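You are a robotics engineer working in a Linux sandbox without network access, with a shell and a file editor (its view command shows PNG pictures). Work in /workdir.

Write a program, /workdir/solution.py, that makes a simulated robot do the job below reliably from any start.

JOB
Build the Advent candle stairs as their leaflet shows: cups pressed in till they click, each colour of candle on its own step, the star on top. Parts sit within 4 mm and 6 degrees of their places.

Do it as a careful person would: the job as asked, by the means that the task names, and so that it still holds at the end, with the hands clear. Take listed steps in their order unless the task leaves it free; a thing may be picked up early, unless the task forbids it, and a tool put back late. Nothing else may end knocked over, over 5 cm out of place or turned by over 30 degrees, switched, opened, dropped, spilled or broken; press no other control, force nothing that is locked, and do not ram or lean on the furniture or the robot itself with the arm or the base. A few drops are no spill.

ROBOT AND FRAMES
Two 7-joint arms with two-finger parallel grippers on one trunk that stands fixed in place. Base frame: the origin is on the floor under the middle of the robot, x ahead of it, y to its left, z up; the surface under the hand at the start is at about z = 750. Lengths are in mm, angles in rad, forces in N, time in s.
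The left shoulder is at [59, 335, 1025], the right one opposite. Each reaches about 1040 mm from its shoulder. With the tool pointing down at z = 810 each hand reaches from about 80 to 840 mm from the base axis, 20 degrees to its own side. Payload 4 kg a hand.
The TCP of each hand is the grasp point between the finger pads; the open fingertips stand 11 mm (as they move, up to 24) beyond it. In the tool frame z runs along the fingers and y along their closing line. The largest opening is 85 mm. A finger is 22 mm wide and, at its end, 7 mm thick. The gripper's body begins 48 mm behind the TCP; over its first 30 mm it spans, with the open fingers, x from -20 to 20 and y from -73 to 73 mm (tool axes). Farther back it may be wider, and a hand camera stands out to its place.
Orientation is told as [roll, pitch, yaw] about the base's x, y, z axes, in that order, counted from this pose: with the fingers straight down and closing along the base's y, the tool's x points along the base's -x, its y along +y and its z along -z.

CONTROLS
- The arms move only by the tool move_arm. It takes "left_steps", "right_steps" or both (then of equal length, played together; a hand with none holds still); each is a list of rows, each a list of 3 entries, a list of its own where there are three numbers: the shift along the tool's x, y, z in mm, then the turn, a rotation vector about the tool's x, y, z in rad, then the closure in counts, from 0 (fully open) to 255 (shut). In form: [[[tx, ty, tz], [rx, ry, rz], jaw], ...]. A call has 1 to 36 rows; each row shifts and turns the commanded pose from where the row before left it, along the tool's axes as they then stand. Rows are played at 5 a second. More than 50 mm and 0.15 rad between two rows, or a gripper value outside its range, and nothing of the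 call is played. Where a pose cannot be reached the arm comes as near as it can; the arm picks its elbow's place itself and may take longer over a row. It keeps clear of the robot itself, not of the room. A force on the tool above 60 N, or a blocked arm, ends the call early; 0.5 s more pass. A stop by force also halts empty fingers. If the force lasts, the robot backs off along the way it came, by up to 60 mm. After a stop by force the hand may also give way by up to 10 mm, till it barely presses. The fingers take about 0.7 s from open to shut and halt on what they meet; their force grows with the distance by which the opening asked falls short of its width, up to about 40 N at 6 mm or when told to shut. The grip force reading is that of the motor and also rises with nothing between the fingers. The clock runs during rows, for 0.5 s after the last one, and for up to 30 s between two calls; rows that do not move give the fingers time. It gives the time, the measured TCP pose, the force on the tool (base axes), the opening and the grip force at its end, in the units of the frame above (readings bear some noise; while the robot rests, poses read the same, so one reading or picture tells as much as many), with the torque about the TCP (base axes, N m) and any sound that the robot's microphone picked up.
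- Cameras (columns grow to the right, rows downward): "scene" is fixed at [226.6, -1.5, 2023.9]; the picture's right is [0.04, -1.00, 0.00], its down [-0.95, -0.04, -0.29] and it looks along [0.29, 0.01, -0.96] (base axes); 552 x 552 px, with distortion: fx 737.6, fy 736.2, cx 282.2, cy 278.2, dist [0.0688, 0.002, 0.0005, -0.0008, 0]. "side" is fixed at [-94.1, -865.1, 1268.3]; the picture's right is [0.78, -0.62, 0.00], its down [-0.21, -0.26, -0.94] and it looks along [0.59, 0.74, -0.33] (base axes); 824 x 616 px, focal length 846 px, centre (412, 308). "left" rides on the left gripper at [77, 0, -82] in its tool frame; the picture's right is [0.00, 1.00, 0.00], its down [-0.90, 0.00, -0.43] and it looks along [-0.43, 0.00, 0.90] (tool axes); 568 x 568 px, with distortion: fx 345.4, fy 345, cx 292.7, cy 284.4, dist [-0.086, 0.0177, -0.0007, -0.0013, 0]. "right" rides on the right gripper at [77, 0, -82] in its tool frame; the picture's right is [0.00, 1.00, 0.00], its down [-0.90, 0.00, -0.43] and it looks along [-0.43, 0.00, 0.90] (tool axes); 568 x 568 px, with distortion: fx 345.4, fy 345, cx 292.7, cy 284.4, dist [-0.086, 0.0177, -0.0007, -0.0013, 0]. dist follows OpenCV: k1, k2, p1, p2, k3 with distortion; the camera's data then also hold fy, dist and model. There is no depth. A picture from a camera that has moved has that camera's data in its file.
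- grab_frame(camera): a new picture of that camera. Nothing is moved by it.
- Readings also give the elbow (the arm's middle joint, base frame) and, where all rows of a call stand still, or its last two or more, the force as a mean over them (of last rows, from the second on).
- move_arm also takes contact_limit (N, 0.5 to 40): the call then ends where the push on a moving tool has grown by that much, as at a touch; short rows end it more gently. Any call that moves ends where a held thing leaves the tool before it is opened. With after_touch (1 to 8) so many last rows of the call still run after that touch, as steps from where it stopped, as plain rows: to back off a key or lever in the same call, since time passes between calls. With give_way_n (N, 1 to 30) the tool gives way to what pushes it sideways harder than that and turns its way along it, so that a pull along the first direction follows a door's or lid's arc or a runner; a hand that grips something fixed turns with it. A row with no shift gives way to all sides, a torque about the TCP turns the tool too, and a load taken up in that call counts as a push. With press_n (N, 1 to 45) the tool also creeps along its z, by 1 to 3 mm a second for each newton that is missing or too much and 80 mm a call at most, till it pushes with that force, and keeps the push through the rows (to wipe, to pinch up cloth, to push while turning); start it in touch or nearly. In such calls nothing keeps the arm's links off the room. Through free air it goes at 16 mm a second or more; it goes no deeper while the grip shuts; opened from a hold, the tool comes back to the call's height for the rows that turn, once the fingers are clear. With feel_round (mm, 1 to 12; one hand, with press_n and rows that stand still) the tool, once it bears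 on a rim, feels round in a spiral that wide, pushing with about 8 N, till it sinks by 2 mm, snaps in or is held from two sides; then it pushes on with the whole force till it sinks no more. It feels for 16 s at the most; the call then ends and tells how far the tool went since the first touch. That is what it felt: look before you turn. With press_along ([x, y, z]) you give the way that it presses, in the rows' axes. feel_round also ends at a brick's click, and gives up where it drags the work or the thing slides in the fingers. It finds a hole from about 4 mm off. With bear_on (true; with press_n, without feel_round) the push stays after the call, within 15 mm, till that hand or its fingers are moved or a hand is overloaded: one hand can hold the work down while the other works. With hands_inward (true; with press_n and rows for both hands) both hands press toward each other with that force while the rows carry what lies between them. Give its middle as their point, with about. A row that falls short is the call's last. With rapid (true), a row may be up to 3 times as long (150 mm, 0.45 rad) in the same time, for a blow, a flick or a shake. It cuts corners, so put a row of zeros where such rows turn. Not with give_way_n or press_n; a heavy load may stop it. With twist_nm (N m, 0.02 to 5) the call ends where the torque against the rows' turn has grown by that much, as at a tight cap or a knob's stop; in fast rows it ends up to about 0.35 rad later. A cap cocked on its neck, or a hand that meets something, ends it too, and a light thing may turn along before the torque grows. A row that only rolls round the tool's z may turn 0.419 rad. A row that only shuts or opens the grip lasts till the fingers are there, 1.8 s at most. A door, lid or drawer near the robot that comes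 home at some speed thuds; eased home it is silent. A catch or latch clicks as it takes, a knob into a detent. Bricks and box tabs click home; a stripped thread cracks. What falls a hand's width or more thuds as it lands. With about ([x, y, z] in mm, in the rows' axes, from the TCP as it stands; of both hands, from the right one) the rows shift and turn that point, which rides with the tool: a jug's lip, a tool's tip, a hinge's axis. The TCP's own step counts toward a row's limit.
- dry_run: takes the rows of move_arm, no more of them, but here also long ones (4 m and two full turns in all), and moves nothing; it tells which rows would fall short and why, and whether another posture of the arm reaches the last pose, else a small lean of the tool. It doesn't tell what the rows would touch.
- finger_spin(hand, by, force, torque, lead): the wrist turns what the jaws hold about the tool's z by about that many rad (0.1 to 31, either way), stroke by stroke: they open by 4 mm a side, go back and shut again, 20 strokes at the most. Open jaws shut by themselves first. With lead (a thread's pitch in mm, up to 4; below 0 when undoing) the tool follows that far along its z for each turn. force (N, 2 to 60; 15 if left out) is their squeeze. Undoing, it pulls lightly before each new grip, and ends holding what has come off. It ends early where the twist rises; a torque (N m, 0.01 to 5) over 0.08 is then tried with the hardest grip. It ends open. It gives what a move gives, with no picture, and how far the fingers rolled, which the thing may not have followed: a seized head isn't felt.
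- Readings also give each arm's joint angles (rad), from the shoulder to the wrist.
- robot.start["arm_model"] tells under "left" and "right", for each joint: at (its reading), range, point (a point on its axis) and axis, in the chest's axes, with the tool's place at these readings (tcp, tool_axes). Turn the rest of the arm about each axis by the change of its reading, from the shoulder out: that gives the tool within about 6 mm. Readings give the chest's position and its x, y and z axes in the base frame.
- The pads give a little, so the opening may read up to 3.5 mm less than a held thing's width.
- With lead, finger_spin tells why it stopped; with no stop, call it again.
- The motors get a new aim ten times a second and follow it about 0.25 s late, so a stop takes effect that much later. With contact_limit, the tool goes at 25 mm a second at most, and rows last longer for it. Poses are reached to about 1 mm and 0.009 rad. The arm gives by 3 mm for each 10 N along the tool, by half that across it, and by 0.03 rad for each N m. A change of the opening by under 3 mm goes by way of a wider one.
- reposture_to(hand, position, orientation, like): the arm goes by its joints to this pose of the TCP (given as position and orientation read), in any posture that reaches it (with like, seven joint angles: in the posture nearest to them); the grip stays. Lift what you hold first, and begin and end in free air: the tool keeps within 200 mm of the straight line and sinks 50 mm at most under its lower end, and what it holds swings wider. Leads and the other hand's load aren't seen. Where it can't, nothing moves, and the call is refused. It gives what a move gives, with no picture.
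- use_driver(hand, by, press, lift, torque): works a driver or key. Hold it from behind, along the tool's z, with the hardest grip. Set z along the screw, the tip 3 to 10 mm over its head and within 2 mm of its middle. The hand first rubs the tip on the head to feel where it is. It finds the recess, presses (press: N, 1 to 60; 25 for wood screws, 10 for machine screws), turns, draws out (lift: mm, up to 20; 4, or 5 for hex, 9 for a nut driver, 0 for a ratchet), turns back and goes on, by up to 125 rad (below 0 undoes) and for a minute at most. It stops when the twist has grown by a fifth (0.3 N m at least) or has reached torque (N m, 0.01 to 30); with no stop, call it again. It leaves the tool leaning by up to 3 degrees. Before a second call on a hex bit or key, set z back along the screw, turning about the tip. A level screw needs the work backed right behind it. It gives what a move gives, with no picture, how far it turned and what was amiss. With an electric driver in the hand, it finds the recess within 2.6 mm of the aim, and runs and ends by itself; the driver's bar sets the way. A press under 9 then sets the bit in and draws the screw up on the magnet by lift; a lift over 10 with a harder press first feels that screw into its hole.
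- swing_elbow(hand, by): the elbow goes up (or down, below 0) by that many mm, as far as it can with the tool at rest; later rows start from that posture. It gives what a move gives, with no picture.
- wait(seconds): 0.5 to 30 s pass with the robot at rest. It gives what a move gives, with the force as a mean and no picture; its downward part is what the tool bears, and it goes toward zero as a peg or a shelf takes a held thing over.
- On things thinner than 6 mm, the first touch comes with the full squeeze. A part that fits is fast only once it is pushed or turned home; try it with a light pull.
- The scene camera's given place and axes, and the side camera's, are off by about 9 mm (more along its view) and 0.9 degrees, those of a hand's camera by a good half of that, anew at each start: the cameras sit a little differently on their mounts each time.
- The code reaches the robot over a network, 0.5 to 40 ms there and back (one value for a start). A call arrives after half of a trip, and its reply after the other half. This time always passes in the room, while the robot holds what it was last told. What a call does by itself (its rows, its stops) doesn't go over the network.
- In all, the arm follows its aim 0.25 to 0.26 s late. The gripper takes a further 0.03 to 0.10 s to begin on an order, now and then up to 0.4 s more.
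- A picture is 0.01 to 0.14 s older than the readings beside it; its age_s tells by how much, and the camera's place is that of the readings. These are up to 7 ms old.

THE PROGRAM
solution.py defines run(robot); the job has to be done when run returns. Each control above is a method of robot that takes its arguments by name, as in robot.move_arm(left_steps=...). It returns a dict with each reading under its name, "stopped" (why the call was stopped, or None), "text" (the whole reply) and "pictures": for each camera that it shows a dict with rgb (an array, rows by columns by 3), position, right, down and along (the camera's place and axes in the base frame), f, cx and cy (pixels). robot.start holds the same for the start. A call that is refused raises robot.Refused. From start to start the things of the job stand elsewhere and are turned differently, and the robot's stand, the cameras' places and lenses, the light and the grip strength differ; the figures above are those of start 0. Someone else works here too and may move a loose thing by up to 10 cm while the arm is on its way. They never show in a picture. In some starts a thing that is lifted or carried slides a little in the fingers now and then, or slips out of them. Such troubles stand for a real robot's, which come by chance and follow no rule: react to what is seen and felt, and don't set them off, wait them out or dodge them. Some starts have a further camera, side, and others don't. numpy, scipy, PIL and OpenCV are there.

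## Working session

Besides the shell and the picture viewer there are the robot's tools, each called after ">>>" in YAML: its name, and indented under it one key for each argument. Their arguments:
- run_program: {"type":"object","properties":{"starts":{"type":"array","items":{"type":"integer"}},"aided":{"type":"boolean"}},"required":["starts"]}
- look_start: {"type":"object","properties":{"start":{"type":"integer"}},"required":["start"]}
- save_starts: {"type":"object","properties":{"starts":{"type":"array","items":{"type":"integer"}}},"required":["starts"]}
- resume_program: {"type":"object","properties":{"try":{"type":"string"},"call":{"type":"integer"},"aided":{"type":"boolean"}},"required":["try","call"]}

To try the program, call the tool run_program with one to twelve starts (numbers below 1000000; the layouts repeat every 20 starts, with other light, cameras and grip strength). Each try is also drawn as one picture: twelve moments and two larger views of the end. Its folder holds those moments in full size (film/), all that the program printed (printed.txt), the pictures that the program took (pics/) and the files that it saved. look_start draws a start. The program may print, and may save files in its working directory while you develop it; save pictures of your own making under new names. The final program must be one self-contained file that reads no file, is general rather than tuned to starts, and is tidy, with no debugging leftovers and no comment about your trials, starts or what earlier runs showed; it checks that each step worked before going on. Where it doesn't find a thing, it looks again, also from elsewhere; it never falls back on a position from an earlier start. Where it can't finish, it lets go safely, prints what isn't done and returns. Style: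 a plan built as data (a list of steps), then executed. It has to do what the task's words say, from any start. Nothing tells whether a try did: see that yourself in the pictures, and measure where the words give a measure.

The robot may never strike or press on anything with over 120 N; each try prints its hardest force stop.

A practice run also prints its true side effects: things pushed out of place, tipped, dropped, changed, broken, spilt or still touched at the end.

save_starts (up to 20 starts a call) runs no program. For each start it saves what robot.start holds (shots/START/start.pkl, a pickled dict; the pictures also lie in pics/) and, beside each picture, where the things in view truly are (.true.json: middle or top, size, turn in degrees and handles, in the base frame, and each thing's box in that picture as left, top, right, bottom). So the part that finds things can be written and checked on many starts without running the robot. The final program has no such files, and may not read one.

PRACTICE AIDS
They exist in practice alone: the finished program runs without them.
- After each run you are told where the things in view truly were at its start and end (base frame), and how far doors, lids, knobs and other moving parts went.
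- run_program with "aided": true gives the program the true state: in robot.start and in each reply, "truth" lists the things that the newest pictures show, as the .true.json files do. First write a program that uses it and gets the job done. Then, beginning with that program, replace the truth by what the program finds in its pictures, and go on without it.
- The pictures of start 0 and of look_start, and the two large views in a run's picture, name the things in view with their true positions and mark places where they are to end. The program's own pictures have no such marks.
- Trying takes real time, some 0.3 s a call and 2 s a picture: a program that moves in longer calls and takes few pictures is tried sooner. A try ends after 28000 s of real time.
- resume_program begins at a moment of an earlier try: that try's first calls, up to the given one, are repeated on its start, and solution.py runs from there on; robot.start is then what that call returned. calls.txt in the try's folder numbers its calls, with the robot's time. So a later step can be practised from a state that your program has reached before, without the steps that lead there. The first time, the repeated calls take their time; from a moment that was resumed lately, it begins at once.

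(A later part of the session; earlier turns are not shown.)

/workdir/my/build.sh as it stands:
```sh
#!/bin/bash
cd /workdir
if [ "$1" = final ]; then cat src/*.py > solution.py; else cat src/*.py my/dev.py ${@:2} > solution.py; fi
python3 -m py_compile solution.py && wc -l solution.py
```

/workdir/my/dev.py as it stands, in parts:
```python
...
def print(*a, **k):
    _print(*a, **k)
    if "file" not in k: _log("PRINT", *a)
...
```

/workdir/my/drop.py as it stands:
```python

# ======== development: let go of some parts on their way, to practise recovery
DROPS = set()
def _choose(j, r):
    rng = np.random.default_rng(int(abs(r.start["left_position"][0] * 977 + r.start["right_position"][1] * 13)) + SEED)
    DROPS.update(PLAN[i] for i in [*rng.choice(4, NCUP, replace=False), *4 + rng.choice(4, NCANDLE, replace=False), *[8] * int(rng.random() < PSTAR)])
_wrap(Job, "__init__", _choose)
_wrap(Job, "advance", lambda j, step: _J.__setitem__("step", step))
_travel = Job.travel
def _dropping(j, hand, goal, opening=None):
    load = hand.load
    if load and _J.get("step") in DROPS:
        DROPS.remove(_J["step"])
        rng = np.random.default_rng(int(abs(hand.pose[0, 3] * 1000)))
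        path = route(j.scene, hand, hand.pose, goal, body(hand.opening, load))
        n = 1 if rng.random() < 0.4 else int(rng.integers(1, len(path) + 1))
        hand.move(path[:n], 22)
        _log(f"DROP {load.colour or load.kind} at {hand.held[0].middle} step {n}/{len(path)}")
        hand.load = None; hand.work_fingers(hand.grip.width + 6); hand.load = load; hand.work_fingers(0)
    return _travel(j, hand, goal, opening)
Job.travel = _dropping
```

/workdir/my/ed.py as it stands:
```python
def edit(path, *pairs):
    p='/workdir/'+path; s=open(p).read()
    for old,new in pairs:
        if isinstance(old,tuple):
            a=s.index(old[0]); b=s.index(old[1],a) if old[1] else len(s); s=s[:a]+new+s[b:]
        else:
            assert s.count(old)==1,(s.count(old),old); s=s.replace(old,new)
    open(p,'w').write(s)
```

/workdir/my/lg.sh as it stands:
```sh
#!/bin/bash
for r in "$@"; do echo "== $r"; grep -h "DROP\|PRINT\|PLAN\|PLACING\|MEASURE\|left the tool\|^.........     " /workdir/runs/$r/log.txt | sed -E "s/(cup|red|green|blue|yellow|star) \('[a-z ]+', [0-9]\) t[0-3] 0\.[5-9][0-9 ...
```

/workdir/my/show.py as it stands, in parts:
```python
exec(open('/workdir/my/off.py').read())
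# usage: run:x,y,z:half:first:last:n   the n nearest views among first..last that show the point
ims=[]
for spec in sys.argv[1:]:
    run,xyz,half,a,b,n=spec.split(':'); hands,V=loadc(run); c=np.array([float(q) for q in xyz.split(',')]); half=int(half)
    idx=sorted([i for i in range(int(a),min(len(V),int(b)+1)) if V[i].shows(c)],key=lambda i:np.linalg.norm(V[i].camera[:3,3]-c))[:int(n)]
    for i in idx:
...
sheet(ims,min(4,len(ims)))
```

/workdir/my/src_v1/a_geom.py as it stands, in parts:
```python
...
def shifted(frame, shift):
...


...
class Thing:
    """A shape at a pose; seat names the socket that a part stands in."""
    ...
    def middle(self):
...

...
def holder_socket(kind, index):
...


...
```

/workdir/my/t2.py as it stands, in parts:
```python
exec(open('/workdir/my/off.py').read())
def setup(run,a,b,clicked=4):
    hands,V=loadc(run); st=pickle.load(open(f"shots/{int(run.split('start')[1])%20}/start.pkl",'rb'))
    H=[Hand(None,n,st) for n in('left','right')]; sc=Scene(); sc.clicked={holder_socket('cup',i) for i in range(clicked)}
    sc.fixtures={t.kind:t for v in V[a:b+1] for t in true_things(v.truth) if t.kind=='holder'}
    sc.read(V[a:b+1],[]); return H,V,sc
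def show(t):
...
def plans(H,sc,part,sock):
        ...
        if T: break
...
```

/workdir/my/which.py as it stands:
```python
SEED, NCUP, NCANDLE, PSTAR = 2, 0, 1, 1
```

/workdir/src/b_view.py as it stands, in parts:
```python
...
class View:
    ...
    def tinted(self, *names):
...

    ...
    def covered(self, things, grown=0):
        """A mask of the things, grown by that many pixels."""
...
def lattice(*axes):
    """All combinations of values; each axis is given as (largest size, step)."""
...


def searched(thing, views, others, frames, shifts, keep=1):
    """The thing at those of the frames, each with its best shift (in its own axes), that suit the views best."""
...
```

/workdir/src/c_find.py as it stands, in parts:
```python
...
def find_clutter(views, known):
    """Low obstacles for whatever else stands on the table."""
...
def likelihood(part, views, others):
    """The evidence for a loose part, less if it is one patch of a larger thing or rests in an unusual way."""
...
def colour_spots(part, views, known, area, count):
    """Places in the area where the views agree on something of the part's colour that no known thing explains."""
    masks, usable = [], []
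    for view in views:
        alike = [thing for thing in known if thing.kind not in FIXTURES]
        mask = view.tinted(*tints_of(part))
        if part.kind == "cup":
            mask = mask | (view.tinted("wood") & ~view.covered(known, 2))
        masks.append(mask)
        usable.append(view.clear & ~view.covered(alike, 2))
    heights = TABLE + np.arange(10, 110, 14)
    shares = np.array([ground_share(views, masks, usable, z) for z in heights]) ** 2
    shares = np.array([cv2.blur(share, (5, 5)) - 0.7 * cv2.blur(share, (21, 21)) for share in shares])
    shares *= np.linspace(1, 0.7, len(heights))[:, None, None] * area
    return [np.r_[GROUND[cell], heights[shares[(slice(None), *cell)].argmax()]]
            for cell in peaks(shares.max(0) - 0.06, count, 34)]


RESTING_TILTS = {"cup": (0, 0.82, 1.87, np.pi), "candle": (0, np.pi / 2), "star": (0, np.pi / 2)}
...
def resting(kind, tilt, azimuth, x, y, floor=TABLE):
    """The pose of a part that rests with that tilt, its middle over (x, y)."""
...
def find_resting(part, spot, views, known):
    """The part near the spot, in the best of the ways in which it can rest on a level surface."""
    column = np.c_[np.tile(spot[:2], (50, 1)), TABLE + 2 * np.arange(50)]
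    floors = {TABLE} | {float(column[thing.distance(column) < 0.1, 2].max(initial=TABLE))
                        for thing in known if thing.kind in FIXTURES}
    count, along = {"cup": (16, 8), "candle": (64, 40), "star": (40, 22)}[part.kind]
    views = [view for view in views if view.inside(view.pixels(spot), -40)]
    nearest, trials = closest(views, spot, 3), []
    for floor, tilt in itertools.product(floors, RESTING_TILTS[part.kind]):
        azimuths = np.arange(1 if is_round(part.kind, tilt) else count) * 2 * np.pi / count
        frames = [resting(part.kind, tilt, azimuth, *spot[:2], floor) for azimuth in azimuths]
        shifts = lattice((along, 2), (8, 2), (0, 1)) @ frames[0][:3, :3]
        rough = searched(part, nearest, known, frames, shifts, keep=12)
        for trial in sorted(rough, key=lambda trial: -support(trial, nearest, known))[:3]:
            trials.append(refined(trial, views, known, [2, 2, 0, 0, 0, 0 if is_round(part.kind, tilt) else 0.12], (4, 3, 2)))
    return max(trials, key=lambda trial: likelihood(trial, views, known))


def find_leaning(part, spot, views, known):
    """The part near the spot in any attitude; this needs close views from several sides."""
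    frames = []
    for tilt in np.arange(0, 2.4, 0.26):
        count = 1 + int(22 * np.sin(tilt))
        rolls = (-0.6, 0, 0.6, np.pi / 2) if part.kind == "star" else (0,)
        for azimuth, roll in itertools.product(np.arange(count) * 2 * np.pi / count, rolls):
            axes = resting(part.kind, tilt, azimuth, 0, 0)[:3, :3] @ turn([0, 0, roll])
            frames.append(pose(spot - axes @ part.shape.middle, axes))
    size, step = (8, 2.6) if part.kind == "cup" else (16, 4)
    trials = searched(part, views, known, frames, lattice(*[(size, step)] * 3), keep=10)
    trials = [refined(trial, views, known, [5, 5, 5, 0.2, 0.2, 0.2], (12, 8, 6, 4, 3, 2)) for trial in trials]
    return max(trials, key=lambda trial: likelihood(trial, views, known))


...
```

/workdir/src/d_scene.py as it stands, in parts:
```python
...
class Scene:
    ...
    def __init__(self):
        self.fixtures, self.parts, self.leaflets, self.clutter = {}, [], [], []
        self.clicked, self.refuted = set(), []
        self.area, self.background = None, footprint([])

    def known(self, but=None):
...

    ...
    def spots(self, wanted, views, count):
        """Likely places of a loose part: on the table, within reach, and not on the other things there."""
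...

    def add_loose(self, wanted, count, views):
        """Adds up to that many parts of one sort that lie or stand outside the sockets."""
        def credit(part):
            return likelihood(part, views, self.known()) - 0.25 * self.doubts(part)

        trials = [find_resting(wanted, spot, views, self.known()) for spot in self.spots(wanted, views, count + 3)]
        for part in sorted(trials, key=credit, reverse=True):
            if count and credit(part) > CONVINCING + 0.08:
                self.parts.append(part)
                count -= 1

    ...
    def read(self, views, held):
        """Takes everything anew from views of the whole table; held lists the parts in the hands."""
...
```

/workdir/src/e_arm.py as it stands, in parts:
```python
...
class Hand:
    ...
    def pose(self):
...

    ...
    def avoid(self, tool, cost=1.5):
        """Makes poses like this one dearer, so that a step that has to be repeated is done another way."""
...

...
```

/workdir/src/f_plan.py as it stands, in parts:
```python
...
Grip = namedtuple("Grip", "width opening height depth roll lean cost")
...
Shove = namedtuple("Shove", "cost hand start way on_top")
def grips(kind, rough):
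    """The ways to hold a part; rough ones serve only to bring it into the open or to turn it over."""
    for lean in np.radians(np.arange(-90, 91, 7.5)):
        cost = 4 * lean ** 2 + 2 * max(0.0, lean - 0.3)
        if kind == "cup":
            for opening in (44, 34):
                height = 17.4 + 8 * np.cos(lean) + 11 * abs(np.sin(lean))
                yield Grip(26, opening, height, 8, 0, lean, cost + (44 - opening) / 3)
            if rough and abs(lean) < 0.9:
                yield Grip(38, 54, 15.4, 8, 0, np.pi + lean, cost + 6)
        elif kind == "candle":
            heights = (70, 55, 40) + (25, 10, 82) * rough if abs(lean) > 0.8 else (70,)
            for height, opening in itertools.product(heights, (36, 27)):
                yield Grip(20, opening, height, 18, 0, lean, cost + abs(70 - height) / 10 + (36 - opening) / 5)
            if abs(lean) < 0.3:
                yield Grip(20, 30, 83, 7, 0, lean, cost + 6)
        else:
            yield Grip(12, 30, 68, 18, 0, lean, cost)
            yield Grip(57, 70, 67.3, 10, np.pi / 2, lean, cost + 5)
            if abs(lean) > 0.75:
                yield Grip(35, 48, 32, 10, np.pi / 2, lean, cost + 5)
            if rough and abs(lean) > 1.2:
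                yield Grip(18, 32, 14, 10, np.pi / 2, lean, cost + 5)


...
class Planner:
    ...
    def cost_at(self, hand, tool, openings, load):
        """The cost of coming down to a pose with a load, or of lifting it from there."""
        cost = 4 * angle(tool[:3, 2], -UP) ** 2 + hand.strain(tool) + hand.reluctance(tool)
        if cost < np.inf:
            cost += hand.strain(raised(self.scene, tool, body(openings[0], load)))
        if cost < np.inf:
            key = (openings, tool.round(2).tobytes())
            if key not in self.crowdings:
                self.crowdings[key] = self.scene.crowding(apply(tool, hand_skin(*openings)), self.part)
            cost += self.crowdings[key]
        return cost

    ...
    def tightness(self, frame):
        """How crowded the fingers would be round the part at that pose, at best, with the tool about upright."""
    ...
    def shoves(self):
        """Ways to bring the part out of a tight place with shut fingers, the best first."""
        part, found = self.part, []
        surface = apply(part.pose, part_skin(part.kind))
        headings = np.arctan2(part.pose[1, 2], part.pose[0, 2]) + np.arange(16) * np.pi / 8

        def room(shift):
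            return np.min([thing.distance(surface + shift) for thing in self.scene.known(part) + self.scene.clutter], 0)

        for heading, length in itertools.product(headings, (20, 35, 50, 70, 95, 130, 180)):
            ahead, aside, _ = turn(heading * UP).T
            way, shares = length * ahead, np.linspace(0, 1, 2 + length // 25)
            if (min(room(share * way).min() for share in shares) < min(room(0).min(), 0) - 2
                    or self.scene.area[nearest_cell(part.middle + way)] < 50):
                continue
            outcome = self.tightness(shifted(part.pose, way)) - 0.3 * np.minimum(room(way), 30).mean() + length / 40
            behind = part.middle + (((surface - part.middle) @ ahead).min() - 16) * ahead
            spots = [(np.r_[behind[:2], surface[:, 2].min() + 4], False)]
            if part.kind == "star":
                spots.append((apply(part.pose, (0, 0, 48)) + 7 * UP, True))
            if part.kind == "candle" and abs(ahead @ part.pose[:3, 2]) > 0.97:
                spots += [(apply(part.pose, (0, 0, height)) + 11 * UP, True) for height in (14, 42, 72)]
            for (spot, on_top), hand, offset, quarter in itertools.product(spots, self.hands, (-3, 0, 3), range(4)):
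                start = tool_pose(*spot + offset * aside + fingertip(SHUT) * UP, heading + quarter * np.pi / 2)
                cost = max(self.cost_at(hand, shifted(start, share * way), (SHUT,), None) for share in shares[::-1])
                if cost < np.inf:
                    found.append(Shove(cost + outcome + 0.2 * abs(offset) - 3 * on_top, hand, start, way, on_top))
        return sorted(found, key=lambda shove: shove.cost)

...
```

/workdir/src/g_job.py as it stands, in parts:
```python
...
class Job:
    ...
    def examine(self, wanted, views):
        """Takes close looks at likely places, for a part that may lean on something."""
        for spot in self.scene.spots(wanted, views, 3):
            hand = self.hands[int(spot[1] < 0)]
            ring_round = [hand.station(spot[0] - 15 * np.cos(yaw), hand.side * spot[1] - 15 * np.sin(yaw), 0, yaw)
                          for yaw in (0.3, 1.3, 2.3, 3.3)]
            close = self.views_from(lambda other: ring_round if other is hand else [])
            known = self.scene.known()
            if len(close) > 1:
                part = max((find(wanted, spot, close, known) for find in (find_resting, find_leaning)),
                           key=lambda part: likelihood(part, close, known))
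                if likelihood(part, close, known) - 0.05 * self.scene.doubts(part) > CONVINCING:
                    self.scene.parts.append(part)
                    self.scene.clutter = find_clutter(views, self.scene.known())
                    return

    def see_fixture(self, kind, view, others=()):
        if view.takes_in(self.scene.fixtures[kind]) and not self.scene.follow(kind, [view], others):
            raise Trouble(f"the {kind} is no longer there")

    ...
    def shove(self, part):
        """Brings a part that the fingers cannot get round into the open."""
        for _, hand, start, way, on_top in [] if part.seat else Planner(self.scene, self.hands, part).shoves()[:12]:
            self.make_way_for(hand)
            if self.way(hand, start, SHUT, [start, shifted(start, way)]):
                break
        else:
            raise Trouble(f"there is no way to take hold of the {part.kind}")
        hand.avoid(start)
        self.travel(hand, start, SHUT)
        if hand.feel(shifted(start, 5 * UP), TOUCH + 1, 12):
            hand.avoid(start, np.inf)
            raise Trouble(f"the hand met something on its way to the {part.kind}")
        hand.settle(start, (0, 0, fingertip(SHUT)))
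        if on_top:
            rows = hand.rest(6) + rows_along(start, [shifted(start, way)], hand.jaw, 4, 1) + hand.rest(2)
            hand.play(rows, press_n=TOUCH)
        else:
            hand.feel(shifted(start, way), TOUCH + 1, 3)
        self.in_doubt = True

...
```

```bash
cd /workdir; cat > my/t.py <<'E'
exec(open('/workdir/my/ed.py').read())
edit('src/c_find.py',
('''        if part.kind == "cup":
            mask = mask | (view.tinted("wood") & ~view.covered(known, 2))
''','''        if part.kind != "candle":
            mask = mask | (view.tinted("wood", "gold") & ~view.covered(known, 2))
'''))
edit('src/d_scene.py',
('self.clicked, self.refuted = set(), []','self.clicked, self.refuted, self.examined, self.shoved = set(), [], [], []'),
('''    def add_loose''','''    def new_spots(self, wanted, views):
        """The three likeliest places that have had the fewest close looks."""
        def looks(spot):
            return sum(np.linalg.norm((place - spot)[:2]) < 25 for place in self.examined)

        return sorted(self.spots(wanted, views, 9), key=looks)[:3]

    def add_loose'''))
edit('src/g_job.py',
('''        for spot in self.scene.spots(wanted, views, 3):
''','''        for spot in self.scene.new_spots(wanted, views):
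'''),
('''                    return

    def see_fixture''','''                    return
            self.scene.examined.append(spot)

    def see_fixture'''),
('        hand.avoid(start)\n','        self.scene.shoved.append(start[:3, 3])\n'),
('            hand.avoid(start, np.inf)\n',''))
edit('src/f_plan.py',
('''            yield Grip(12, 30, 68, 18, 0, lean, cost)
''','''            yield Grip(12, 30, 68, 18, 0, lean, cost)
            for height in (60, 40) + (15,) * rough if abs(lean) > 0.5 else ():
                yield Grip(12, 21, height, 9, 0, lean, cost + 4 + (60 - height) / 10)
'''),
('''            if part.kind == "star":
                spots.append''','''            if part.kind == "star" and abs(part.pose[2, 1]) > 0.98:
                spots.append'''),
('''                if cost < np.inf:
                    found.append(Shove(''','''                cost += 10 * sum(np.linalg.norm(start[:3, 3] - earlier) < 15 for earlier in self.scene.shoved)
                if cost < np.inf:
                    found.append(Shove('''))
edit('my/t2.py',
("def setup(run,a,b,clicked=4):","def setup(run,a,b,clicked=4,first=True):"),
("    sc.read(V[a:b+1],[]); return","    if first:\n        c=sc.clicked; sc.clicked=set(); sc.read(V[0:6],[]); sc.clicked=c\n    sc.read(V[a:b+1],[]); return"))
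E
python3 my/t.py; cat > my/t.py <<'E'
exec(open('/workdir/my/t2.py').read())
w=Thing('star',pose())
run,a,b,c={'85':('014_start85',63,76,(486,-63,794)),'80':('014_start80',64,77,(522,-93,771)),'74':('014_start74',78,91,(462,-10,765))}[sys.argv[1]]
H,V,sc=setup(run,a,b); c=np.array(c,float); vs=V[a:b+1]; known=[k for k in sc.known() if k.kind!='star']
print(run,[(p.middle.round(),np.degrees(p.tilt).round()) for p in sc.parts if p.kind=='star'])
sc.parts=[p for p in sc.parts if p.kind!='star']
print([s.tolist() for s in sc.spots(w,vs,4)],[s.tolist() for s in sc.spots(w,vs[:6],4)])
close=[v for v in V[b+1:b+14] if np.linalg.norm(v.tool[:2,3]-c[:2])<50]
p=find_leaning(w,c,close,known) if close else find_resting(w,c,vs,known)
sc.parts.append(p); sc.clutter=find_clutter(vs,sc.known()); print(p.middle,p.pose[2,:3])
plans(H,sc,p,holder_socket('star',4))
E
(python3 my/t.py 85; python3 my/t.py 80) > /tmp/a.txt 2>&1 & python3 my/t.py 74; wait; cat /tmp/a.txt
```

```text
014_start74 []
[[468.0, 20.0, 760.0], [460.0, -28.0, 760.0], [596.0, 632.0, 760.0], [440.0, -408.0, 802.0]] [[468.0, 24.0, 760.0], [460.0, -28.0, 760.0], [432.0, -408.0, 802.0], [524.0, 440.0, 788.0]]
[461.87 -10.21 765.32] [-0.42  0.89  0.15]
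   shove right 48.1 [455.12 -70.21 778.05] [ 3.22 19.74  0.  ] False
   shove right 48.2 [452.16 -69.73 778.05] [ 3.22 19.74  0.  ] False
   shove right 48.4 [455.12 -70.21 778.05] [ 5.64 34.54  0.  ] False
   shove right 48.4 [474.78 -65.09 778.05] [-4.58 19.47  0.  ] False
   cpu 23
014_start85 [(array([486., -63., 794.]), np.float64(0.0))]
[[484.0, -64.0, 788.0], [764.0, 620.0, 788.0], [340.0, -360.0, 788.0], [624.0, 620.0, 788.0]] [[488.0, -64.0, 774.0], [340.0, -360.0, 802.0], [760.0, 616.0, 788.0], [356.0, -652.0, 760.0]]
[485.73 -63.47 794.  ] [0. 0. 1.]
   right 7.6 12 30 68 lean 7 ('holder', 'star', 4)
   left 7.8 12 30 68 lean 7 ('holder', 'star', 4)
   cpu 0
014_start80 []
[[516.0, -108.0, 760.0], [496.0, -472.0, 788.0], [536.0, -68.0, 760.0], [624.0, -652.0, 830.0]] [[520.0, -100.0, 760.0], [536.0, -68.0, 760.0], [496.0, -472.0, 788.0], [544.0, 396.0, 816.0]]
[522.1  -92.86 771.44] [ 0.96 -0.01  0.28]
   right 20.1 12 21 60 lean 30 ('holder', 'star', 4)
   right 21.7 12 21 40 lean 30 ('holder', 'star', 4)
   cpu 1
```

```bash
cd /workdir; cat > my/t0.py <<'E'
exec(open('/workdir/my/ed.py').read())
edit('src/c_find.py',
('"star": (40, 22)}[part.kind]','"star": (40, 30)}[part.kind]'),
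('''    size, step = (8, 2.6) if part.kind == "cup" else (16, 4)
    trials = searched(part, views, known, frames, lattice(*[(size, step)] * 3), keep=10)
''','''    across, along, step = (8, 11, 2.6) if part.kind == "cup" else (16, 32, 4)
    trials = searched(part, views, known, frames, lattice((across, step), (across, step), (along, step)), keep=10)
'''))
edit('src/f_plan.py',
('''            outcome = self.tightness(shifted(part.pose, way)) - 0.3 * np.minimum(room(way), 30).mean() + length / 40
''','''            after = shifted(part.pose, way)
            if room(way).min() > 2:
                tilt = min(RESTING_TILTS[part.kind], key=lambda tilt: abs(tilt - part.tilt))
                after = resting(part.kind, tilt, headings[0], *(part.middle + way)[:2])
            outcome = self.tightness(after) - 0.3 * np.minimum(room(way), 30).mean() + length / 40
'''))
E
python3 my/t0.py; cat >> my/t.py <<'E'
sc.parts.remove(p)
for s in sc.spots(w,vs,3):
    if np.linalg.norm(s[:2]-c[:2])<40:
        t0=time.time(); q=find_leaning(w,s,close,known); print(s,q.middle,round(likelihood(q,close,known),2),round(time.time()-t0))
E
(python3 my/t.py 80) > /tmp/a.txt 2>&1 & python3 my/t.py 74; wait; tail -2 /tmp/a.txt
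```

```text
014_start74 []
[[468.0, 20.0, 760.0], [460.0, -28.0, 760.0], [596.0, 632.0, 760.0], [440.0, -408.0, 802.0]] [[468.0, 24.0, 760.0], [460.0, -28.0, 760.0], [432.0, -408.0, 802.0], [524.0, 440.0, 788.0]]
[461.87 -10.21 765.32] [-0.42  0.89  0.15]
   shove left 4.0 [451.06  48.89 778.05] [ 16.02 -68.14   0.  ] False
   shove left 4.1 [451.06  48.89 778.05] [ 21.75 -92.48   0.  ] False
   shove right 4.3 [451.06  48.89 778.05] [ 16.02 -68.14   0.  ] False
   shove right 4.4 [451.06  48.89 778.05] [ 21.75 -92.48   0.  ] False
   cpu 35
[468.  20. 760.] [461.9  -10.2  765.38] 0.64 71
[460. -28. 760.] [461.87 -10.21 765.3 ] 0.64 56
[ 516. -108.  760.] [522.1  -92.86 771.44] 0.62 44
[536. -68. 760.] [522.11 -92.86 771.43] 0.62 45
```

```bash
cd /workdir; my/build.sh dev my/drop.py my/which.py; rm -f runs/0{02,03,04,05,06,07,08,09,10}_*/shots.pkl; df -h . | tail -1
```

```text
2008 solution.py
/dev/vda        252G  7.3G   74G   9% /
```

>>> run_program:
  starts: [74,80,85,82,83,87,92,95]
  aided: true

```text
start 74: the program ran to its end; ended at 1865 s after 947 calls; force stops 0; side effects: none; picture: runs/015_start74/film.png
truly, at the start (base frame, mm): stepped holder middle [544.0, 39.0, 786.0], turned 113.0 degrees; advent candle middle [464.0, 246.0, 808.0], turned 71.0 degrees; advent candle middle [519.0, -211.0, 808.0], turned 94.0 degrees; advent candle middle [412.0, 264.0, 808.0], turned 71.0 degrees; advent candle middle [516.0, 228.0, 808.0], turned 71.0 degrees; wooden star middle [439.0, -216.0, 808.0], turned -86.0 degrees; candle cup middle [356.0, -129.0, 768.0], turned 120.0 degrees; candle cup middle [419.0, -120.0, 768.0], turned -4.0 degrees; candle cup middle [545.0, -122.0, 768.0], turned 4.0 degrees; candle cup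 middle [478.0, -136.0, 768.0], turned 92.0 degrees; candle block middle [464.0, 246.0, 765.0], turned -109.0 degrees; star block middle [479.0, -214.0, 765.0], turned -86.0 degrees; cup block middle [410.0, 20.0, 761.0], turned -90.0 degrees; mould seal middle [540.0, -390.0, 770.0], turned 90.0 degrees; lower mould half middle [440.0, -430.0, 770.0], turned 90.0 degrees; seal rest middle [540.0, -390.0, 761.0], turned 90.0 degrees
truly, at the end (base frame, mm): stepped holder middle [544.0, 39.0, 786.0], turned 113.0 degrees; advent candle middle [581.0, -50.0, 828.0], turned 67.0 degrees; advent candle middle [562.0, -6.0, 840.0], turned 98.0 degrees; advent candle middle [544.0, 39.0, 852.0], turned 77.0 degrees; advent candle middle [525.0, 83.0, 864.0], turned 68.0 degrees; wooden star middle [509.0, -372.0, 771.0], turned -106.0 degrees; candle cup middle [525.0, 83.0, 816.0], turned 3.0 degrees; candle cup middle [544.0, 39.0, 804.0], turned 3.0 degrees; candle cup middle [581.0, -50.0, 780.0], turned -5.0 degrees; candle cup middle [562.0, -6.0, 792.0], turned 115.0 degrees; upper mould half middle [420.0, -550.0, 774.0], turned 90.0 degrees; wick pin middle [580.0, -679.0, 807.0], turned 90.0 degrees; brown carton right bottom flap middle [410.0, 690.0, 754.0], turned to -0.0 degrees (shut 90.0, open 0.0); brown carton back bottom flap middle [406.0, 720.0, 761.0], turned to 0.0 degrees (shut 90.0, open 0.0); lower mould half middle [440.0, -430.0, 770.0], turned 90.0 degrees; red tape gun middle [508.0, 487.0, 779.0], turned 5.0 degrees
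truly, parts that move: brown carton right bottom flap turns from 90 (shut) to 0 (open) degrees: -0 at the start, -0 to -0 on the way, -0 at the end; brown carton back bottom flap turns from 90 (shut) to 0 (open) degrees: 0 at the start, 0 to 0 on the way, 0 at the end; brown carton right wall turns from 90 (shut) to 0 (open) degrees: 2 at the start, 2 to 2 on the way, 2 at the end; brown carton back wall turns from 90 (shut) to 0 (open) degrees: 178 at the start, 178 to 178 on the way, 178 at the end; brown carton right top flap turns from 90 (shut) to 0 (open) degrees: -0 at the start, -0 to -0 on the way, -0 at the end; brown carton back top flap turns from 90 (shut) to 0 (open) degrees: 0 at the start, 0 to 0 on the way, 0 at the end
cup on step 4: the cup has slipped out of the right hand
green candle on step 3: the candle has slipped out of the left hand
star on step 5: the star has slipped out of the left hand
star on step 5: there is no way to take hold of the star
star on step 5: there is no way to take hold of the star
star on step 5: there is no way to take hold of the star
star on step 5: there is no way to take hold of the star
on.py", line 1969, in _cap
    if j.count.count(step) > 7: raise RuntimeError('too many surveys')
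                                ^^^^^^^^^^^^^^^^^^^^^^^^^^^^^^^^^^^^^^
RuntimeError: too many surveys

start 80: the program ran to its end; ended at 1059 s after 555 calls; force stops 0; side effects: none; picture: runs/015_start80/film.png
truly, at the start (base frame, mm): stepped holder middle [611.0, -47.0, 786.0], turned -87.0 degrees; advent candle middle [581.0, 240.0, 808.0], turned 73.0 degrees; advent candle middle [674.0, -251.0, 808.0], turned 97.0 degrees; advent candle middle [528.0, 256.0, 808.0], turned 73.0 degrees; advent candle middle [633.0, 224.0, 808.0], turned 73.0 degrees; wooden star middle [594.0, -261.0, 808.0], turned -83.0 degrees; candle cup middle [659.0, 132.0, 768.0], turned -110.0 degrees; candle cup middle [431.0, 216.0, 768.0], turned -176.0 degrees; candle cup middle [399.0, -35.0, 768.0], turned -101.0 degrees; candle cup middle [464.0, -234.0, 768.0], turned -142.0 degrees; candle block middle [581.0, 240.0, 765.0], turned -107.0 degrees; cup block middle [460.0, -30.0, 761.0], turned -90.0 degrees; red tape gun middle [558.0, 437.0, 779.0], turned 5.0 degrees; star block middle [634.0, -256.0, 765.0], turned -83.0 degrees; lower mould half middle [490.0, -480.0, 770.0], turned 90.0 degrees; mould seal middle [590.0, -440.0, 770.0], turned 90.0 degrees
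truly, at the end (base frame, mm): stepped holder middle [611.0, -47.0, 786.0], turned -87.0 degrees; advent candle middle [605.0, 49.0, 828.0], turned 77.0 degrees; advent candle middle [609.0, 1.0, 840.0], turned 123.0 degrees; advent candle middle [611.0, -47.0, 852.0], turned 78.0 degrees; advent candle middle [613.0, -95.0, 864.0], turned 63.0 degrees; wooden star middle [616.0, -143.0, 850.0], turned 93.0 degrees; candle cup middle [608.0, 1.0, 792.0], turned -121.0 degrees; candle cup middle [606.0, 49.0, 780.0], turned -175.0 degrees; candle cup middle [611.0, -47.0, 804.0], turned -24.0 degrees; candle cup middle [613.0, -95.0, 816.0], turned -139.0 degrees; upper mould half middle [470.0, -600.0, 774.0], turned 90.0 degrees; lower mould half middle [490.0, -480.0, 770.0], turned 90.0 degrees; brown carton back wall middle [540.0, 670.0, 761.0], turned to 178.0 degrees (shut 90.0, open 0.0); brown carton right wall middle [540.0, 640.0, 754.0], turned to 2.0 degrees (shut 90.0, open 0.0); wick pin middle [630.0, -729.0, 807.0], turned 90.0 degrees; red tape gun middle [558.0, 437.0, 779.0], turned 5.0 degrees
truly, parts that move: brown carton back bottom flap turns from 90 (shut) to 0 (open) degrees: 0 at the start, 0 to 0 on the way, 0 at the end; brown carton right bottom flap turns from 90 (shut) to 0 (open) degrees: -0 at the start, -0 to -0 on the way, -0 at the end; brown carton back wall turns from 90 (shut) to 0 (open) degrees: 178 at the start, 178 to 178 on the way, 178 at the end; brown carton right wall turns from 90 (shut) to 0 (open) degrees: 2 at the start, 2 to 2 on the way, 2 at the end; brown carton right top flap turns from 90 (shut) to 0 (open) degrees: -0 at the start, -0 to -0 on the way, -0 at the end; brown carton back top flap turns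 from 90 (shut) to 0 (open) degrees: 0 at the start, 0 to 0 on the way, 0 at the end
yellow candle on step 2: the candle has slipped out of the right hand
star on step 5: the star has slipped out of the right hand
The candle stairs are built.

start 85: the program ran to its end; ended at 633 s after 399 calls; force stops 0; side effects: none; picture: runs/015_start85/film.png
truly, at the start (base frame, mm): stepped holder middle [472.0, 111.0, 786.0], turned -103.0 degrees; advent candle middle [437.0, 322.0, 808.0], turned 114.0 degrees; advent candle middle [489.0, -156.0, 808.0], turned 117.0 degrees; advent candle middle [387.0, 299.0, 808.0], turned 114.0 degrees; advent candle middle [487.0, 344.0, 808.0], turned 114.0 degrees; wooden star middle [418.0, -192.0, 808.0], turned -63.0 degrees; candle cup middle [361.0, -21.0, 768.0], turned 32.0 degrees; candle cup middle [293.0, -121.0, 768.0], turned -43.0 degrees; candle cup middle [451.0, -62.0, 768.0], turned 159.0 degrees; candle cup middle [378.0, 188.0, 768.0], turned -98.0 degrees; candle block middle [437.0, 322.0, 765.0], turned -66.0 degrees; candle stairs leaflet middle [673.0, 96.0, 883.0], turned -87.0 degrees; star block middle [454.0, -174.0, 765.0], turned -63.0 degrees; cup block middle [310.0, 70.0, 761.0], turned -90.0 degrees; mould seal middle [440.0, -340.0, 770.0], turned 90.0 degrees; seal rest middle [440.0, -340.0, 761.0], turned 90.0 degrees
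truly, at the end (base frame, mm): stepped holder middle [473.0, 111.0, 786.0], turned -103.0 degrees; advent candle middle [494.0, 205.0, 828.0], turned 106.0 degrees; advent candle middle [483.0, 158.0, 840.0], turned 122.0 degrees; advent candle middle [473.0, 111.0, 852.0], turned 107.0 degrees; advent candle middle [462.0, 64.0, 864.0], turned 107.0 degrees; wooden star middle [451.0, 17.0, 850.0], turned 77.0 degrees; candle cup middle [483.0, 158.0, 792.0], turned 104.0 degrees; candle cup middle [462.0, 64.0, 816.0], turned -40.0 degrees; candle cup middle [473.0, 111.0, 804.0], turned 164.0 degrees; candle cup middle [494.0, 205.0, 780.0], turned -75.0 degrees; wick pin middle [480.0, -629.0, 807.0], turned 90.0 degrees; red tape gun middle [408.0, 537.0, 779.0], turned 5.0 degrees; upper mould half middle [320.0, -500.0, 774.0], turned 90.0 degrees; pin block middle [480.0, -630.0, 767.0], turned -90.0 degrees; brown carton right wall middle [390.0, 740.0, 754.0], turned to 2.0 degrees (shut 90.0, open 0.0); brown carton right bottom flap middle [310.0, 740.0, 754.0], turned to -0.0 degrees (shut 90.0, open 0.0)
truly, parts that move: brown carton right wall turns from 90 (shut) to 0 (open) degrees: 2 at the start, 2 to 2 on the way, 2 at the end; brown carton right bottom flap turns from 90 (shut) to 0 (open) degrees: -0 at the start, -0 to -0 on the way, -0 at the end; brown carton back wall turns from 90 (shut) to 0 (open) degrees: 178 at the start, 178 to 178 on the way, 178 at the end; brown carton back bottom flap turns from 90 (shut) to 0 (open) degrees: 0 at the start, 0 to 0 on the way, 0 at the end
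red candle on step 1: the candle has slipped out of the left hand
star on step 5: the star has slipped out of the right hand
The candle stairs are built.

start 82: the program ran to its end; ended at 690 s after 406 calls; force stops 0; side effects: none; picture: runs/015_start82/film.png
truly, at the start (base frame, mm): stepped holder middle [531.0, -183.0, 786.0], turned -90.0 degrees; advent candle middle [381.0, 122.0, 808.0], turned 84.0 degrees; advent candle middle [397.0, -259.0, 808.0], turned 114.0 degrees; advent candle middle [326.0, 128.0, 808.0], turned 84.0 degrees; advent candle middle [436.0, 117.0, 808.0], turned 84.0 degrees; wooden star middle [324.0, -291.0, 808.0], turned -66.0 degrees; candle cup middle [452.0, -95.0, 768.0], turned 46.0 degrees; candle cup middle [465.0, -3.0, 768.0], turned 130.0 degrees; candle cup middle [244.0, -2.0, 768.0], turned -59.0 degrees; candle cup middle [417.0, -166.0, 768.0], turned -35.0 degrees; candle stairs leaflet middle [695.0, -5.0, 883.0], turned -85.0 degrees; star block middle [361.0, -275.0, 765.0], turned -66.0 degrees; mould seal middle [440.0, -490.0, 770.0], turned 90.0 degrees; seal rest middle [440.0, -490.0, 761.0], turned 90.0 degrees; candle block middle [381.0, 122.0, 765.0], turned -96.0 degrees; lower mould half middle [340.0, -530.0, 770.0], turned 90.0 degrees
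truly, at the end (base frame, mm): stepped holder middle [531.0, -183.0, 786.0], turned -90.0 degrees; advent candle middle [532.0, -87.0, 828.0], turned 75.0 degrees; advent candle middle [532.0, -136.0, 840.0], turned 120.0 degrees; advent candle middle [532.0, -183.0, 852.0], turned 90.0 degrees; advent candle middle [531.0, -231.0, 864.0], turned -162.0 degrees; wooden star middle [531.0, -279.0, 850.0], turned -90.0 degrees; candle cup middle [531.0, -183.0, 804.0], turned 45.0 degrees; candle cup middle [532.0, -87.0, 780.0], turned 126.0 degrees; candle cup middle [531.0, -135.0, 792.0], turned -120.0 degrees; candle cup middle [531.0, -231.0, 816.0], turned -33.0 degrees; lower mould half middle [340.0, -530.0, 770.0], turned 90.0 degrees; upper mould half middle [320.0, -650.0, 774.0], turned 90.0 degrees; brown carton back wall middle [390.0, 620.0, 761.0], turned to 178.0 degrees (shut 90.0, open 0.0); wick pin middle [480.0, -779.0, 807.0], turned 90.0 degrees; brown carton back bottom flap middle [306.0, 620.0, 761.0], turned to 0.0 degrees (shut 90.0, open 0.0); brown carton right wall middle [390.0, 590.0, 754.0], turned to 2.0 degrees (shut 90.0, open 0.0)
truly, parts that move: brown carton back wall turns from 90 (shut) to 0 (open) degrees: 178 at the start, 178 to 178 on the way, 178 at the end; brown carton back bottom flap turns from 90 (shut) to 0 (open) degrees: 0 at the start, 0 to 0 on the way, 0 at the end; brown carton right wall turns from 90 (shut) to 0 (open) degrees: 2 at the start, 2 to 2 on the way, 2 at the end; brown carton right bottom flap turns from 90 (shut) to 0 (open) degrees: -0 at the start, -0 to -0 on the way, -0 at the end; brown carton back top flap turns from 90 (shut) to 0 (open) degrees: 0 at the start, 0 to 0 on the way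, 0 at the end; brown carton right top flap turns from 90 (shut) to 0 (open) degrees: -0 at the start, -0 to -0 on the way, -0 at the end
blue candle on step 4: the candle has slipped out of the right hand
star on step 5: the star has slipped out of the right hand
The candle stairs are built.

start 83: the program ran to its end; ended at 752 s after 427 calls; force stops 0; side effects: none; picture: runs/015_start83/film.png
truly, at the start (base frame, mm): stepped holder middle [483.0, 88.0, 786.0], turned -84.0 degrees; advent candle middle [367.0, 274.0, 808.0], turned 98.0 degrees; advent candle middle [484.0, -127.0, 808.0], turned 96.0 degrees; advent candle middle [312.0, 266.0, 808.0], turned 98.0 degrees; advent candle middle [421.0, 282.0, 808.0], turned 98.0 degrees; wooden star middle [404.0, -135.0, 808.0], turned -84.0 degrees; candle cup middle [290.0, 135.0, 768.0], turned -20.0 degrees; candle cup middle [466.0, -261.0, 768.0], turned -25.0 degrees; candle cup middle [584.0, -66.0, 768.0], turned 172.0 degrees; candle cup middle [569.0, 73.0, 768.0], turned -15.0 degrees; candle block middle [367.0, 274.0, 765.0], turned -82.0 degrees; star block middle [444.0, -131.0, 765.0], turned -84.0 degrees; cup block middle [360.0, 70.0, 761.0], turned -90.0 degrees; mould seal middle [490.0, -340.0, 770.0], turned 90.0 degrees; seal rest middle [490.0, -340.0, 761.0], turned 90.0 degrees; lower mould half middle [390.0, -380.0, 770.0], turned 90.0 degrees
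truly, at the end (base frame, mm): stepped holder middle [483.0, 88.0, 786.0], turned -84.0 degrees; advent candle middle [472.0, 183.0, 828.0], turned 90.0 degrees; advent candle middle [478.0, 135.0, 840.0], turned 96.0 degrees; advent candle middle [483.0, 88.0, 852.0], turned 156.0 degrees; advent candle middle [488.0, 40.0, 864.0], turned 97.0 degrees; wooden star middle [494.0, -8.0, 850.0], turned -83.0 degrees; candle cup middle [472.0, 183.0, 780.0], turned -26.0 degrees; candle cup middle [488.0, 40.0, 816.0], turned -17.0 degrees; candle cup middle [483.0, 88.0, 804.0], turned 159.0 degrees; candle cup middle [478.0, 135.0, 792.0], turned -84.0 degrees; wick pin middle [530.0, -629.0, 807.0], turned 90.0 degrees; upper mould half middle [370.0, -500.0, 774.0], turned 90.0 degrees; red tape gun middle [458.0, 537.0, 779.0], turned 5.0 degrees; brown carton right bottom flap middle [360.0, 740.0, 754.0], turned to -0.0 degrees (shut 90.0, open 0.0); pin block middle [530.0, -630.0, 767.0], turned -90.0 degrees; brown carton back bottom flap middle [356.0, 770.0, 761.0], turned to 0.0 degrees (shut 90.0, open 0.0)
truly, parts that move: brown carton right bottom flap turns from 90 (shut) to 0 (open) degrees: -0 at the start, -0 to -0 on the way, -0 at the end; brown carton back bottom flap turns from 90 (shut) to 0 (open) degrees: 0 at the start, 0 to 0 on the way, 0 at the end; brown carton right wall turns from 90 (shut) to 0 (open) degrees: 2 at the start, 2 to 2 on the way, 2 at the end; brown carton back wall turns from 90 (shut) to 0 (open) degrees: 178 at the start, 178 to 178 on the way, 178 at the end; brown carton right top flap turns from 90 (shut) to 0 (open) degrees: -0 at the start, -0 to -0 on the way, -0 at the end
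red candle on step 1: the candle has slipped out of the left hand
star on step 5: the star has slipped out of the right hand
The candle stairs are built.

start 87: the program ran to its end; ended at 746 s after 437 calls; force stops 0; side effects: none; picture: runs/015_start87/film.png
truly, at the start (base frame, mm): stepped holder middle [501.0, -58.0, 786.0], turned -79.0 degrees; advent candle middle [395.0, 159.0, 808.0], turned 112.0 degrees; advent candle middle [494.0, -275.0, 808.0], turned 95.0 degrees; advent candle middle [344.0, 138.0, 808.0], turned 112.0 degrees; advent candle middle [446.0, 180.0, 808.0], turned 112.0 degrees; wooden star middle [414.0, -282.0, 808.0], turned -85.0 degrees; candle cup middle [321.0, 298.0, 768.0], turned -105.0 degrees; candle cup middle [556.0, 228.0, 768.0], turned 174.0 degrees; candle cup middle [279.0, -206.0, 768.0], turned -64.0 degrees; candle cup middle [330.0, -311.0, 768.0], turned -52.0 degrees; star block middle [454.0, -278.0, 765.0], turned -85.0 degrees; candle block middle [395.0, 159.0, 765.0], turned -68.0 degrees; mould seal middle [440.0, -440.0, 770.0], turned 90.0 degrees; candle stairs leaflet middle [725.0, -45.0, 883.0], turned -105.0 degrees; seal rest middle [440.0, -440.0, 761.0], turned 90.0 degrees; cup block middle [310.0, -30.0, 761.0], turned -90.0 degrees
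truly, at the end (base frame, mm): stepped holder middle [501.0, -58.0, 786.0], turned -79.0 degrees; advent candle middle [483.0, 36.0, 828.0], turned 101.0 degrees; advent candle middle [492.0, -11.0, 840.0], turned 101.0 degrees; advent candle middle [501.0, -59.0, 852.0], turned 116.0 degrees; advent candle middle [510.0, -105.0, 864.0], turned 116.0 degrees; wooden star middle [519.0, -153.0, 850.0], turned -79.0 degrees; candle cup middle [483.0, 36.0, 780.0], turned -19.0 degrees; candle cup middle [492.0, -11.0, 792.0], turned 169.0 degrees; candle cup middle [501.0, -58.0, 804.0], turned -142.0 degrees; candle cup middle [510.0, -105.0, 816.0], turned -117.0 degrees; wick pin middle [480.0, -729.0, 807.0], turned 90.0 degrees; upper mould half middle [320.0, -600.0, 774.0], turned 90.0 degrees; brown carton back wall middle [390.0, 670.0, 761.0], turned to 178.0 degrees (shut 90.0, open 0.0); brown carton right wall middle [390.0, 640.0, 754.0], turned to 2.0 degrees (shut 90.0, open 0.0); lower mould half middle [340.0, -480.0, 770.0], turned 90.0 degrees; red tape gun middle [408.0, 437.0, 779.0], turned 5.0 degrees
truly, parts that move: brown carton back wall turns from 90 (shut) to 0 (open) degrees: 178 at the start, 178 to 178 on the way, 178 at the end; brown carton right wall turns from 90 (shut) to 0 (open) degrees: 2 at the start, 2 to 2 on the way, 2 at the end; brown carton right top flap turns from 90 (shut) to 0 (open) degrees: -0 at the start, -0 to -0 on the way, -0 at the end; brown carton back top flap turns from 90 (shut) to 0 (open) degrees: 0 at the start, 0 to 0 on the way, 0 at the end
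red candle on step 1: the candle has slipped out of the left hand
star on step 5: the star has slipped out of the right hand
The candle stairs are built.

start 92: the program ran to its end; ended at 738 s after 435 calls; force stops 0; side effects: none; picture: runs/015_start92/film.png
truly, at the start (base frame, mm): stepped holder middle [545.0, 8.0, 786.0], turned 96.0 degrees; advent candle middle [492.0, 255.0, 808.0], turned 114.0 degrees; advent candle middle [553.0, -222.0, 808.0], turned 69.0 degrees; advent candle middle [442.0, 232.0, 808.0], turned 114.0 degrees; advent candle middle [542.0, 277.0, 808.0], turned 114.0 degrees; wooden star middle [478.0, -194.0, 808.0], turned -111.0 degrees; candle cup middle [361.0, -187.0, 768.0], turned -152.0 degrees; candle cup middle [336.0, 260.0, 768.0], turned -66.0 degrees; candle cup middle [445.0, -53.0, 766.0], turned 92.0 degrees; candle cup middle [289.0, 5.0, 768.0], turned -87.0 degrees; candle block middle [492.0, 255.0, 765.0], turned -66.0 degrees; star block middle [515.0, -208.0, 765.0], turned -111.0 degrees; cup block middle [384.0, 45.0, 761.0], turned -82.0 degrees; mould seal middle [490.0, -390.0, 770.0], turned 90.0 degrees; seal rest middle [490.0, -390.0, 761.0], turned 90.0 degrees; lower mould half middle [390.0, -430.0, 770.0], turned 90.0 degrees
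truly, at the end (base frame, mm): stepped holder middle [545.0, 8.0, 786.0], turned 96.0 degrees; advent candle middle [556.0, -88.0, 828.0], turned 100.0 degrees; advent candle middle [550.0, -40.0, 840.0], turned 82.0 degrees; advent candle middle [545.0, 8.0, 852.0], turned 111.0 degrees; advent candle middle [541.0, 55.0, 864.0], turned 111.0 degrees; wooden star middle [535.0, 103.0, 850.0], turned 96.0 degrees; candle cup middle [555.0, -88.0, 780.0], turned -162.0 degrees; candle cup middle [540.0, 55.0, 816.0], turned 5.0 degrees; candle cup middle [550.0, -40.0, 792.0], turned 174.0 degrees; candle cup middle [545.0, 8.0, 804.0], turned -80.0 degrees; wick pin middle [530.0, -679.0, 807.0], turned 90.0 degrees; upper mould half middle [370.0, -550.0, 774.0], turned 90.0 degrees; red tape gun middle [458.0, 487.0, 779.0], turned 5.0 degrees; brown carton right bottom flap middle [360.0, 690.0, 754.0], turned to -0.0 degrees (shut 90.0, open 0.0); brown carton back bottom flap middle [356.0, 720.0, 761.0], turned to 0.0 degrees (shut 90.0, open 0.0); brown carton right wall middle [440.0, 690.0, 754.0], turned to 2.0 degrees (shut 90.0, open 0.0)
truly, parts that move: brown carton right bottom flap turns from 90 (shut) to 0 (open) degrees: -0 at the start, -0 to -0 on the way, -0 at the end; brown carton back bottom flap turns from 90 (shut) to 0 (open) degrees: 0 at the start, 0 to 0 on the way, 0 at the end; brown carton right wall turns from 90 (shut) to 0 (open) degrees: 2 at the start, 2 to 2 on the way, 2 at the end; brown carton back wall turns from 90 (shut) to 0 (open) degrees: 178 at the start, 178 to 178 on the way, 178 at the end
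cup on step 4: the cup has slipped out of the left hand
red candle on step 1: the candle has slipped out of the left hand
star on step 5: the star has slipped out of the right hand
The candle stairs are built.

start 95: the program ran to its end; ended at 647 s after 397 calls; force stops 0; side effects: none; picture: runs/015_start95/film.png
truly, at the start (base frame, mm): stepped holder middle [493.0, -87.0, 786.0], turned -76.0 degrees; advent candle middle [383.0, 169.0, 808.0], turned 104.0 degrees; advent candle middle [516.0, -326.0, 808.0], turned 111.0 degrees; advent candle middle [329.0, 156.0, 808.0], turned 104.0 degrees; advent candle middle [436.0, 182.0, 808.0], turned 104.0 degrees; wooden star middle [441.0, -355.0, 808.0], turned -69.0 degrees; candle cup middle [384.0, -238.0, 768.0], turned -18.0 degrees; candle cup middle [390.0, 6.0, 768.0], turned 16.0 degrees; candle cup middle [290.0, 77.0, 768.0], turned 58.0 degrees; candle cup middle [321.0, -325.0, 768.0], turned 164.0 degrees; candle block middle [383.0, 169.0, 765.0], turned -76.0 degrees; cup block middle [310.0, -80.0, 761.0], turned -90.0 degrees; star block middle [479.0, -341.0, 765.0], turned -69.0 degrees; mould seal middle [440.0, -490.0, 770.0], turned 90.0 degrees; seal rest middle [440.0, -490.0, 761.0], turned 90.0 degrees; candle stairs leaflet middle [726.0, -82.0, 883.0], turned -82.0 degrees
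truly, at the end (base frame, mm): stepped holder middle [493.0, -87.0, 786.0], turned -76.0 degrees; advent candle middle [471.0, 6.0, 828.0], turned 103.0 degrees; advent candle middle [482.0, -41.0, 840.0], turned 119.0 degrees; advent candle middle [493.0, -88.0, 852.0], turned 104.0 degrees; advent candle middle [505.0, -134.0, 864.0], turned 104.0 degrees; wooden star middle [517.0, -180.0, 850.0], turned -76.0 degrees; candle cup middle [493.0, -87.0, 804.0], turned -18.0 degrees; candle cup middle [482.0, -41.0, 792.0], turned 15.0 degrees; candle cup middle [470.0, 6.0, 780.0], turned 57.0 degrees; candle cup middle [505.0, -134.0, 816.0], turned 73.0 degrees; upper mould half middle [320.0, -650.0, 774.0], turned 90.0 degrees; lower mould half middle [340.0, -530.0, 770.0], turned 90.0 degrees; brown carton back wall middle [390.0, 620.0, 761.0], turned to 178.0 degrees (shut 90.0, open 0.0); wick pin middle [480.0, -779.0, 807.0], turned 90.0 degrees; brown carton back bottom flap middle [306.0, 620.0, 761.0], turned to 0.0 degrees (shut 90.0, open 0.0); brown carton right wall middle [390.0, 590.0, 754.0], turned to 2.0 degrees (shut 90.0, open 0.0)
truly, parts that move: brown carton back wall turns from 90 (shut) to 0 (open) degrees: 178 at the start, 178 to 178 on the way, 178 at the end; brown carton back bottom flap turns from 90 (shut) to 0 (open) degrees: 0 at the start, 0 to 0 on the way, 0 at the end; brown carton back top flap turns from 90 (shut) to 0 (open) degrees: 0 at the start, 0 to 0 on the way, 0 at the end; brown carton right wall turns from 90 (shut) to 0 (open) degrees: 2 at the start, 2 to 2 on the way, 2 at the end; brown carton right top flap turns from 90 (shut) to 0 (open) degrees: -0 at the start, -0 to -0 on the way, -0 at the end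; brown carton right bottom flap turns from 90 (shut) to 0 (open) degrees: -0 at the start, -0 to -0 on the way, -0 at the end
red candle on step 1: the candle has slipped out of the left hand
star on step 5: the star has slipped out of the right hand
The candle stairs are built.
```

```bash
cd /workdir; for r in 74 80; do my/lg.sh 015_start$r | sed -n '/DROP star/,$p' | cut -c1-120 | grep -v "\^\^"; done; for r in 82 83 85 87 92 95; do my/lg.sh 015_start$r | grep "PLAN"| cut -c1-120; done; grep "READ" runs/015_start74/log.txt | awk '{print $1,$2,$3,$4,$5,$6,$7}' | sed -n '4,12p' | tr '\n' '|'; python3 my/show.py 015_start74:509,-372,771:100:130:200:4
```

```text
[680] DROP star at [439 -214 984] step 1/4
[838] PLAN none for star at [493 -429 770 ]
[894] PLAN shoved
[1008] PLAN none for star at [508 -364 770]
[1055] PLAN shoved
[1282] PLAN none for star at [510 -371 770]
[1327] PLAN shoved
[1443] PLAN none for star at [509 -371 770]
[1443] ! there is no way to take hold of the star
[1583] PLAN none for star at [509 -371 770]
[1583] ! there is no way to take hold of the star
[1722] PLAN none for star at [509 -371 770]
[1722] ! there is no way to take hold of the star
[1864] PLAN none for star at [509 -371 770]
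[1864] ! there is no way to take hold of the star
[565] DROP star at [539 -67 982] step 4/5
[604] cup ('holder', 3) t0 0.49; 
[705] PLAN none for star at [540 -34 771]
[761] PLAN shoved
[796] cup ('holder', 3) t0 0.47; 
[933] PLAN star at [541 93 770] tilt 74 -> H4 left cost 16 w12/30 h68 lean -22
[993] MEASURE #107 d[0 0 -0] r[-0 0 0] sup 0 err [-0 0 0] tilt 22.7/22
[993] PLACING H4
[1058] PRINT The candle stairs are built.
[461] PLAN blue at [493 -2 760 ] tilt 90 -> H3 right cost 23 w20/36 h55 lean -75
[582] PLAN star at [426 -128 756 ] tilt 90 -> H4 left cost 31 w35/48 h32 lean -45
[622] PLAN star at [450 -63 770] tilt 74 -> H4 right cost 19 w12/21 h60 lean -45
[524] PLAN star at [410 -128 756 ] tilt 90 -> H4 left cost 28 w35/48 h32 lean -45
[546] PLAN star at [410 -128 756 ] tilt 90 -> H4 left cost 30 w35/48 h32 lean -53
[549] PLAN star at [409 -128 756 ] tilt 90 -> H4 left cost 33 w35/48 h32 lean -60
[644] PLAN star at [551 214 756 ] tilt 90 -> H4 left cost 28 w35/48 h32 lean -45
[142] PLAN cup at [445 -52 766] tilt 47 -> H1 right cost 12 w26/44 h30 lean 30
[634] PLAN star at [407 -229 756 ] tilt 90 -> H4 right cost 32 w35/48 h32 lean -60
[564] PLAN star at [446 -353 808] tilt 6 -> H4 right cost 6 w12/30 h68 lean 0
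[ 581.0] READ 6 views to #66|[ 718.6] READ 6 views to #84|[ 761.4] READ 14 views to #92|[ 933.5] READ 6 views to #106|[ 973.9] READ 14 views to #114|[1094.3] READ 6 views to #124 cpu|[1136.7] READ 14 views to #132 cpu|[1363.0] READ 6 views to #150 cpu|[1406.1] READ 14 views to #158 cpu|
```

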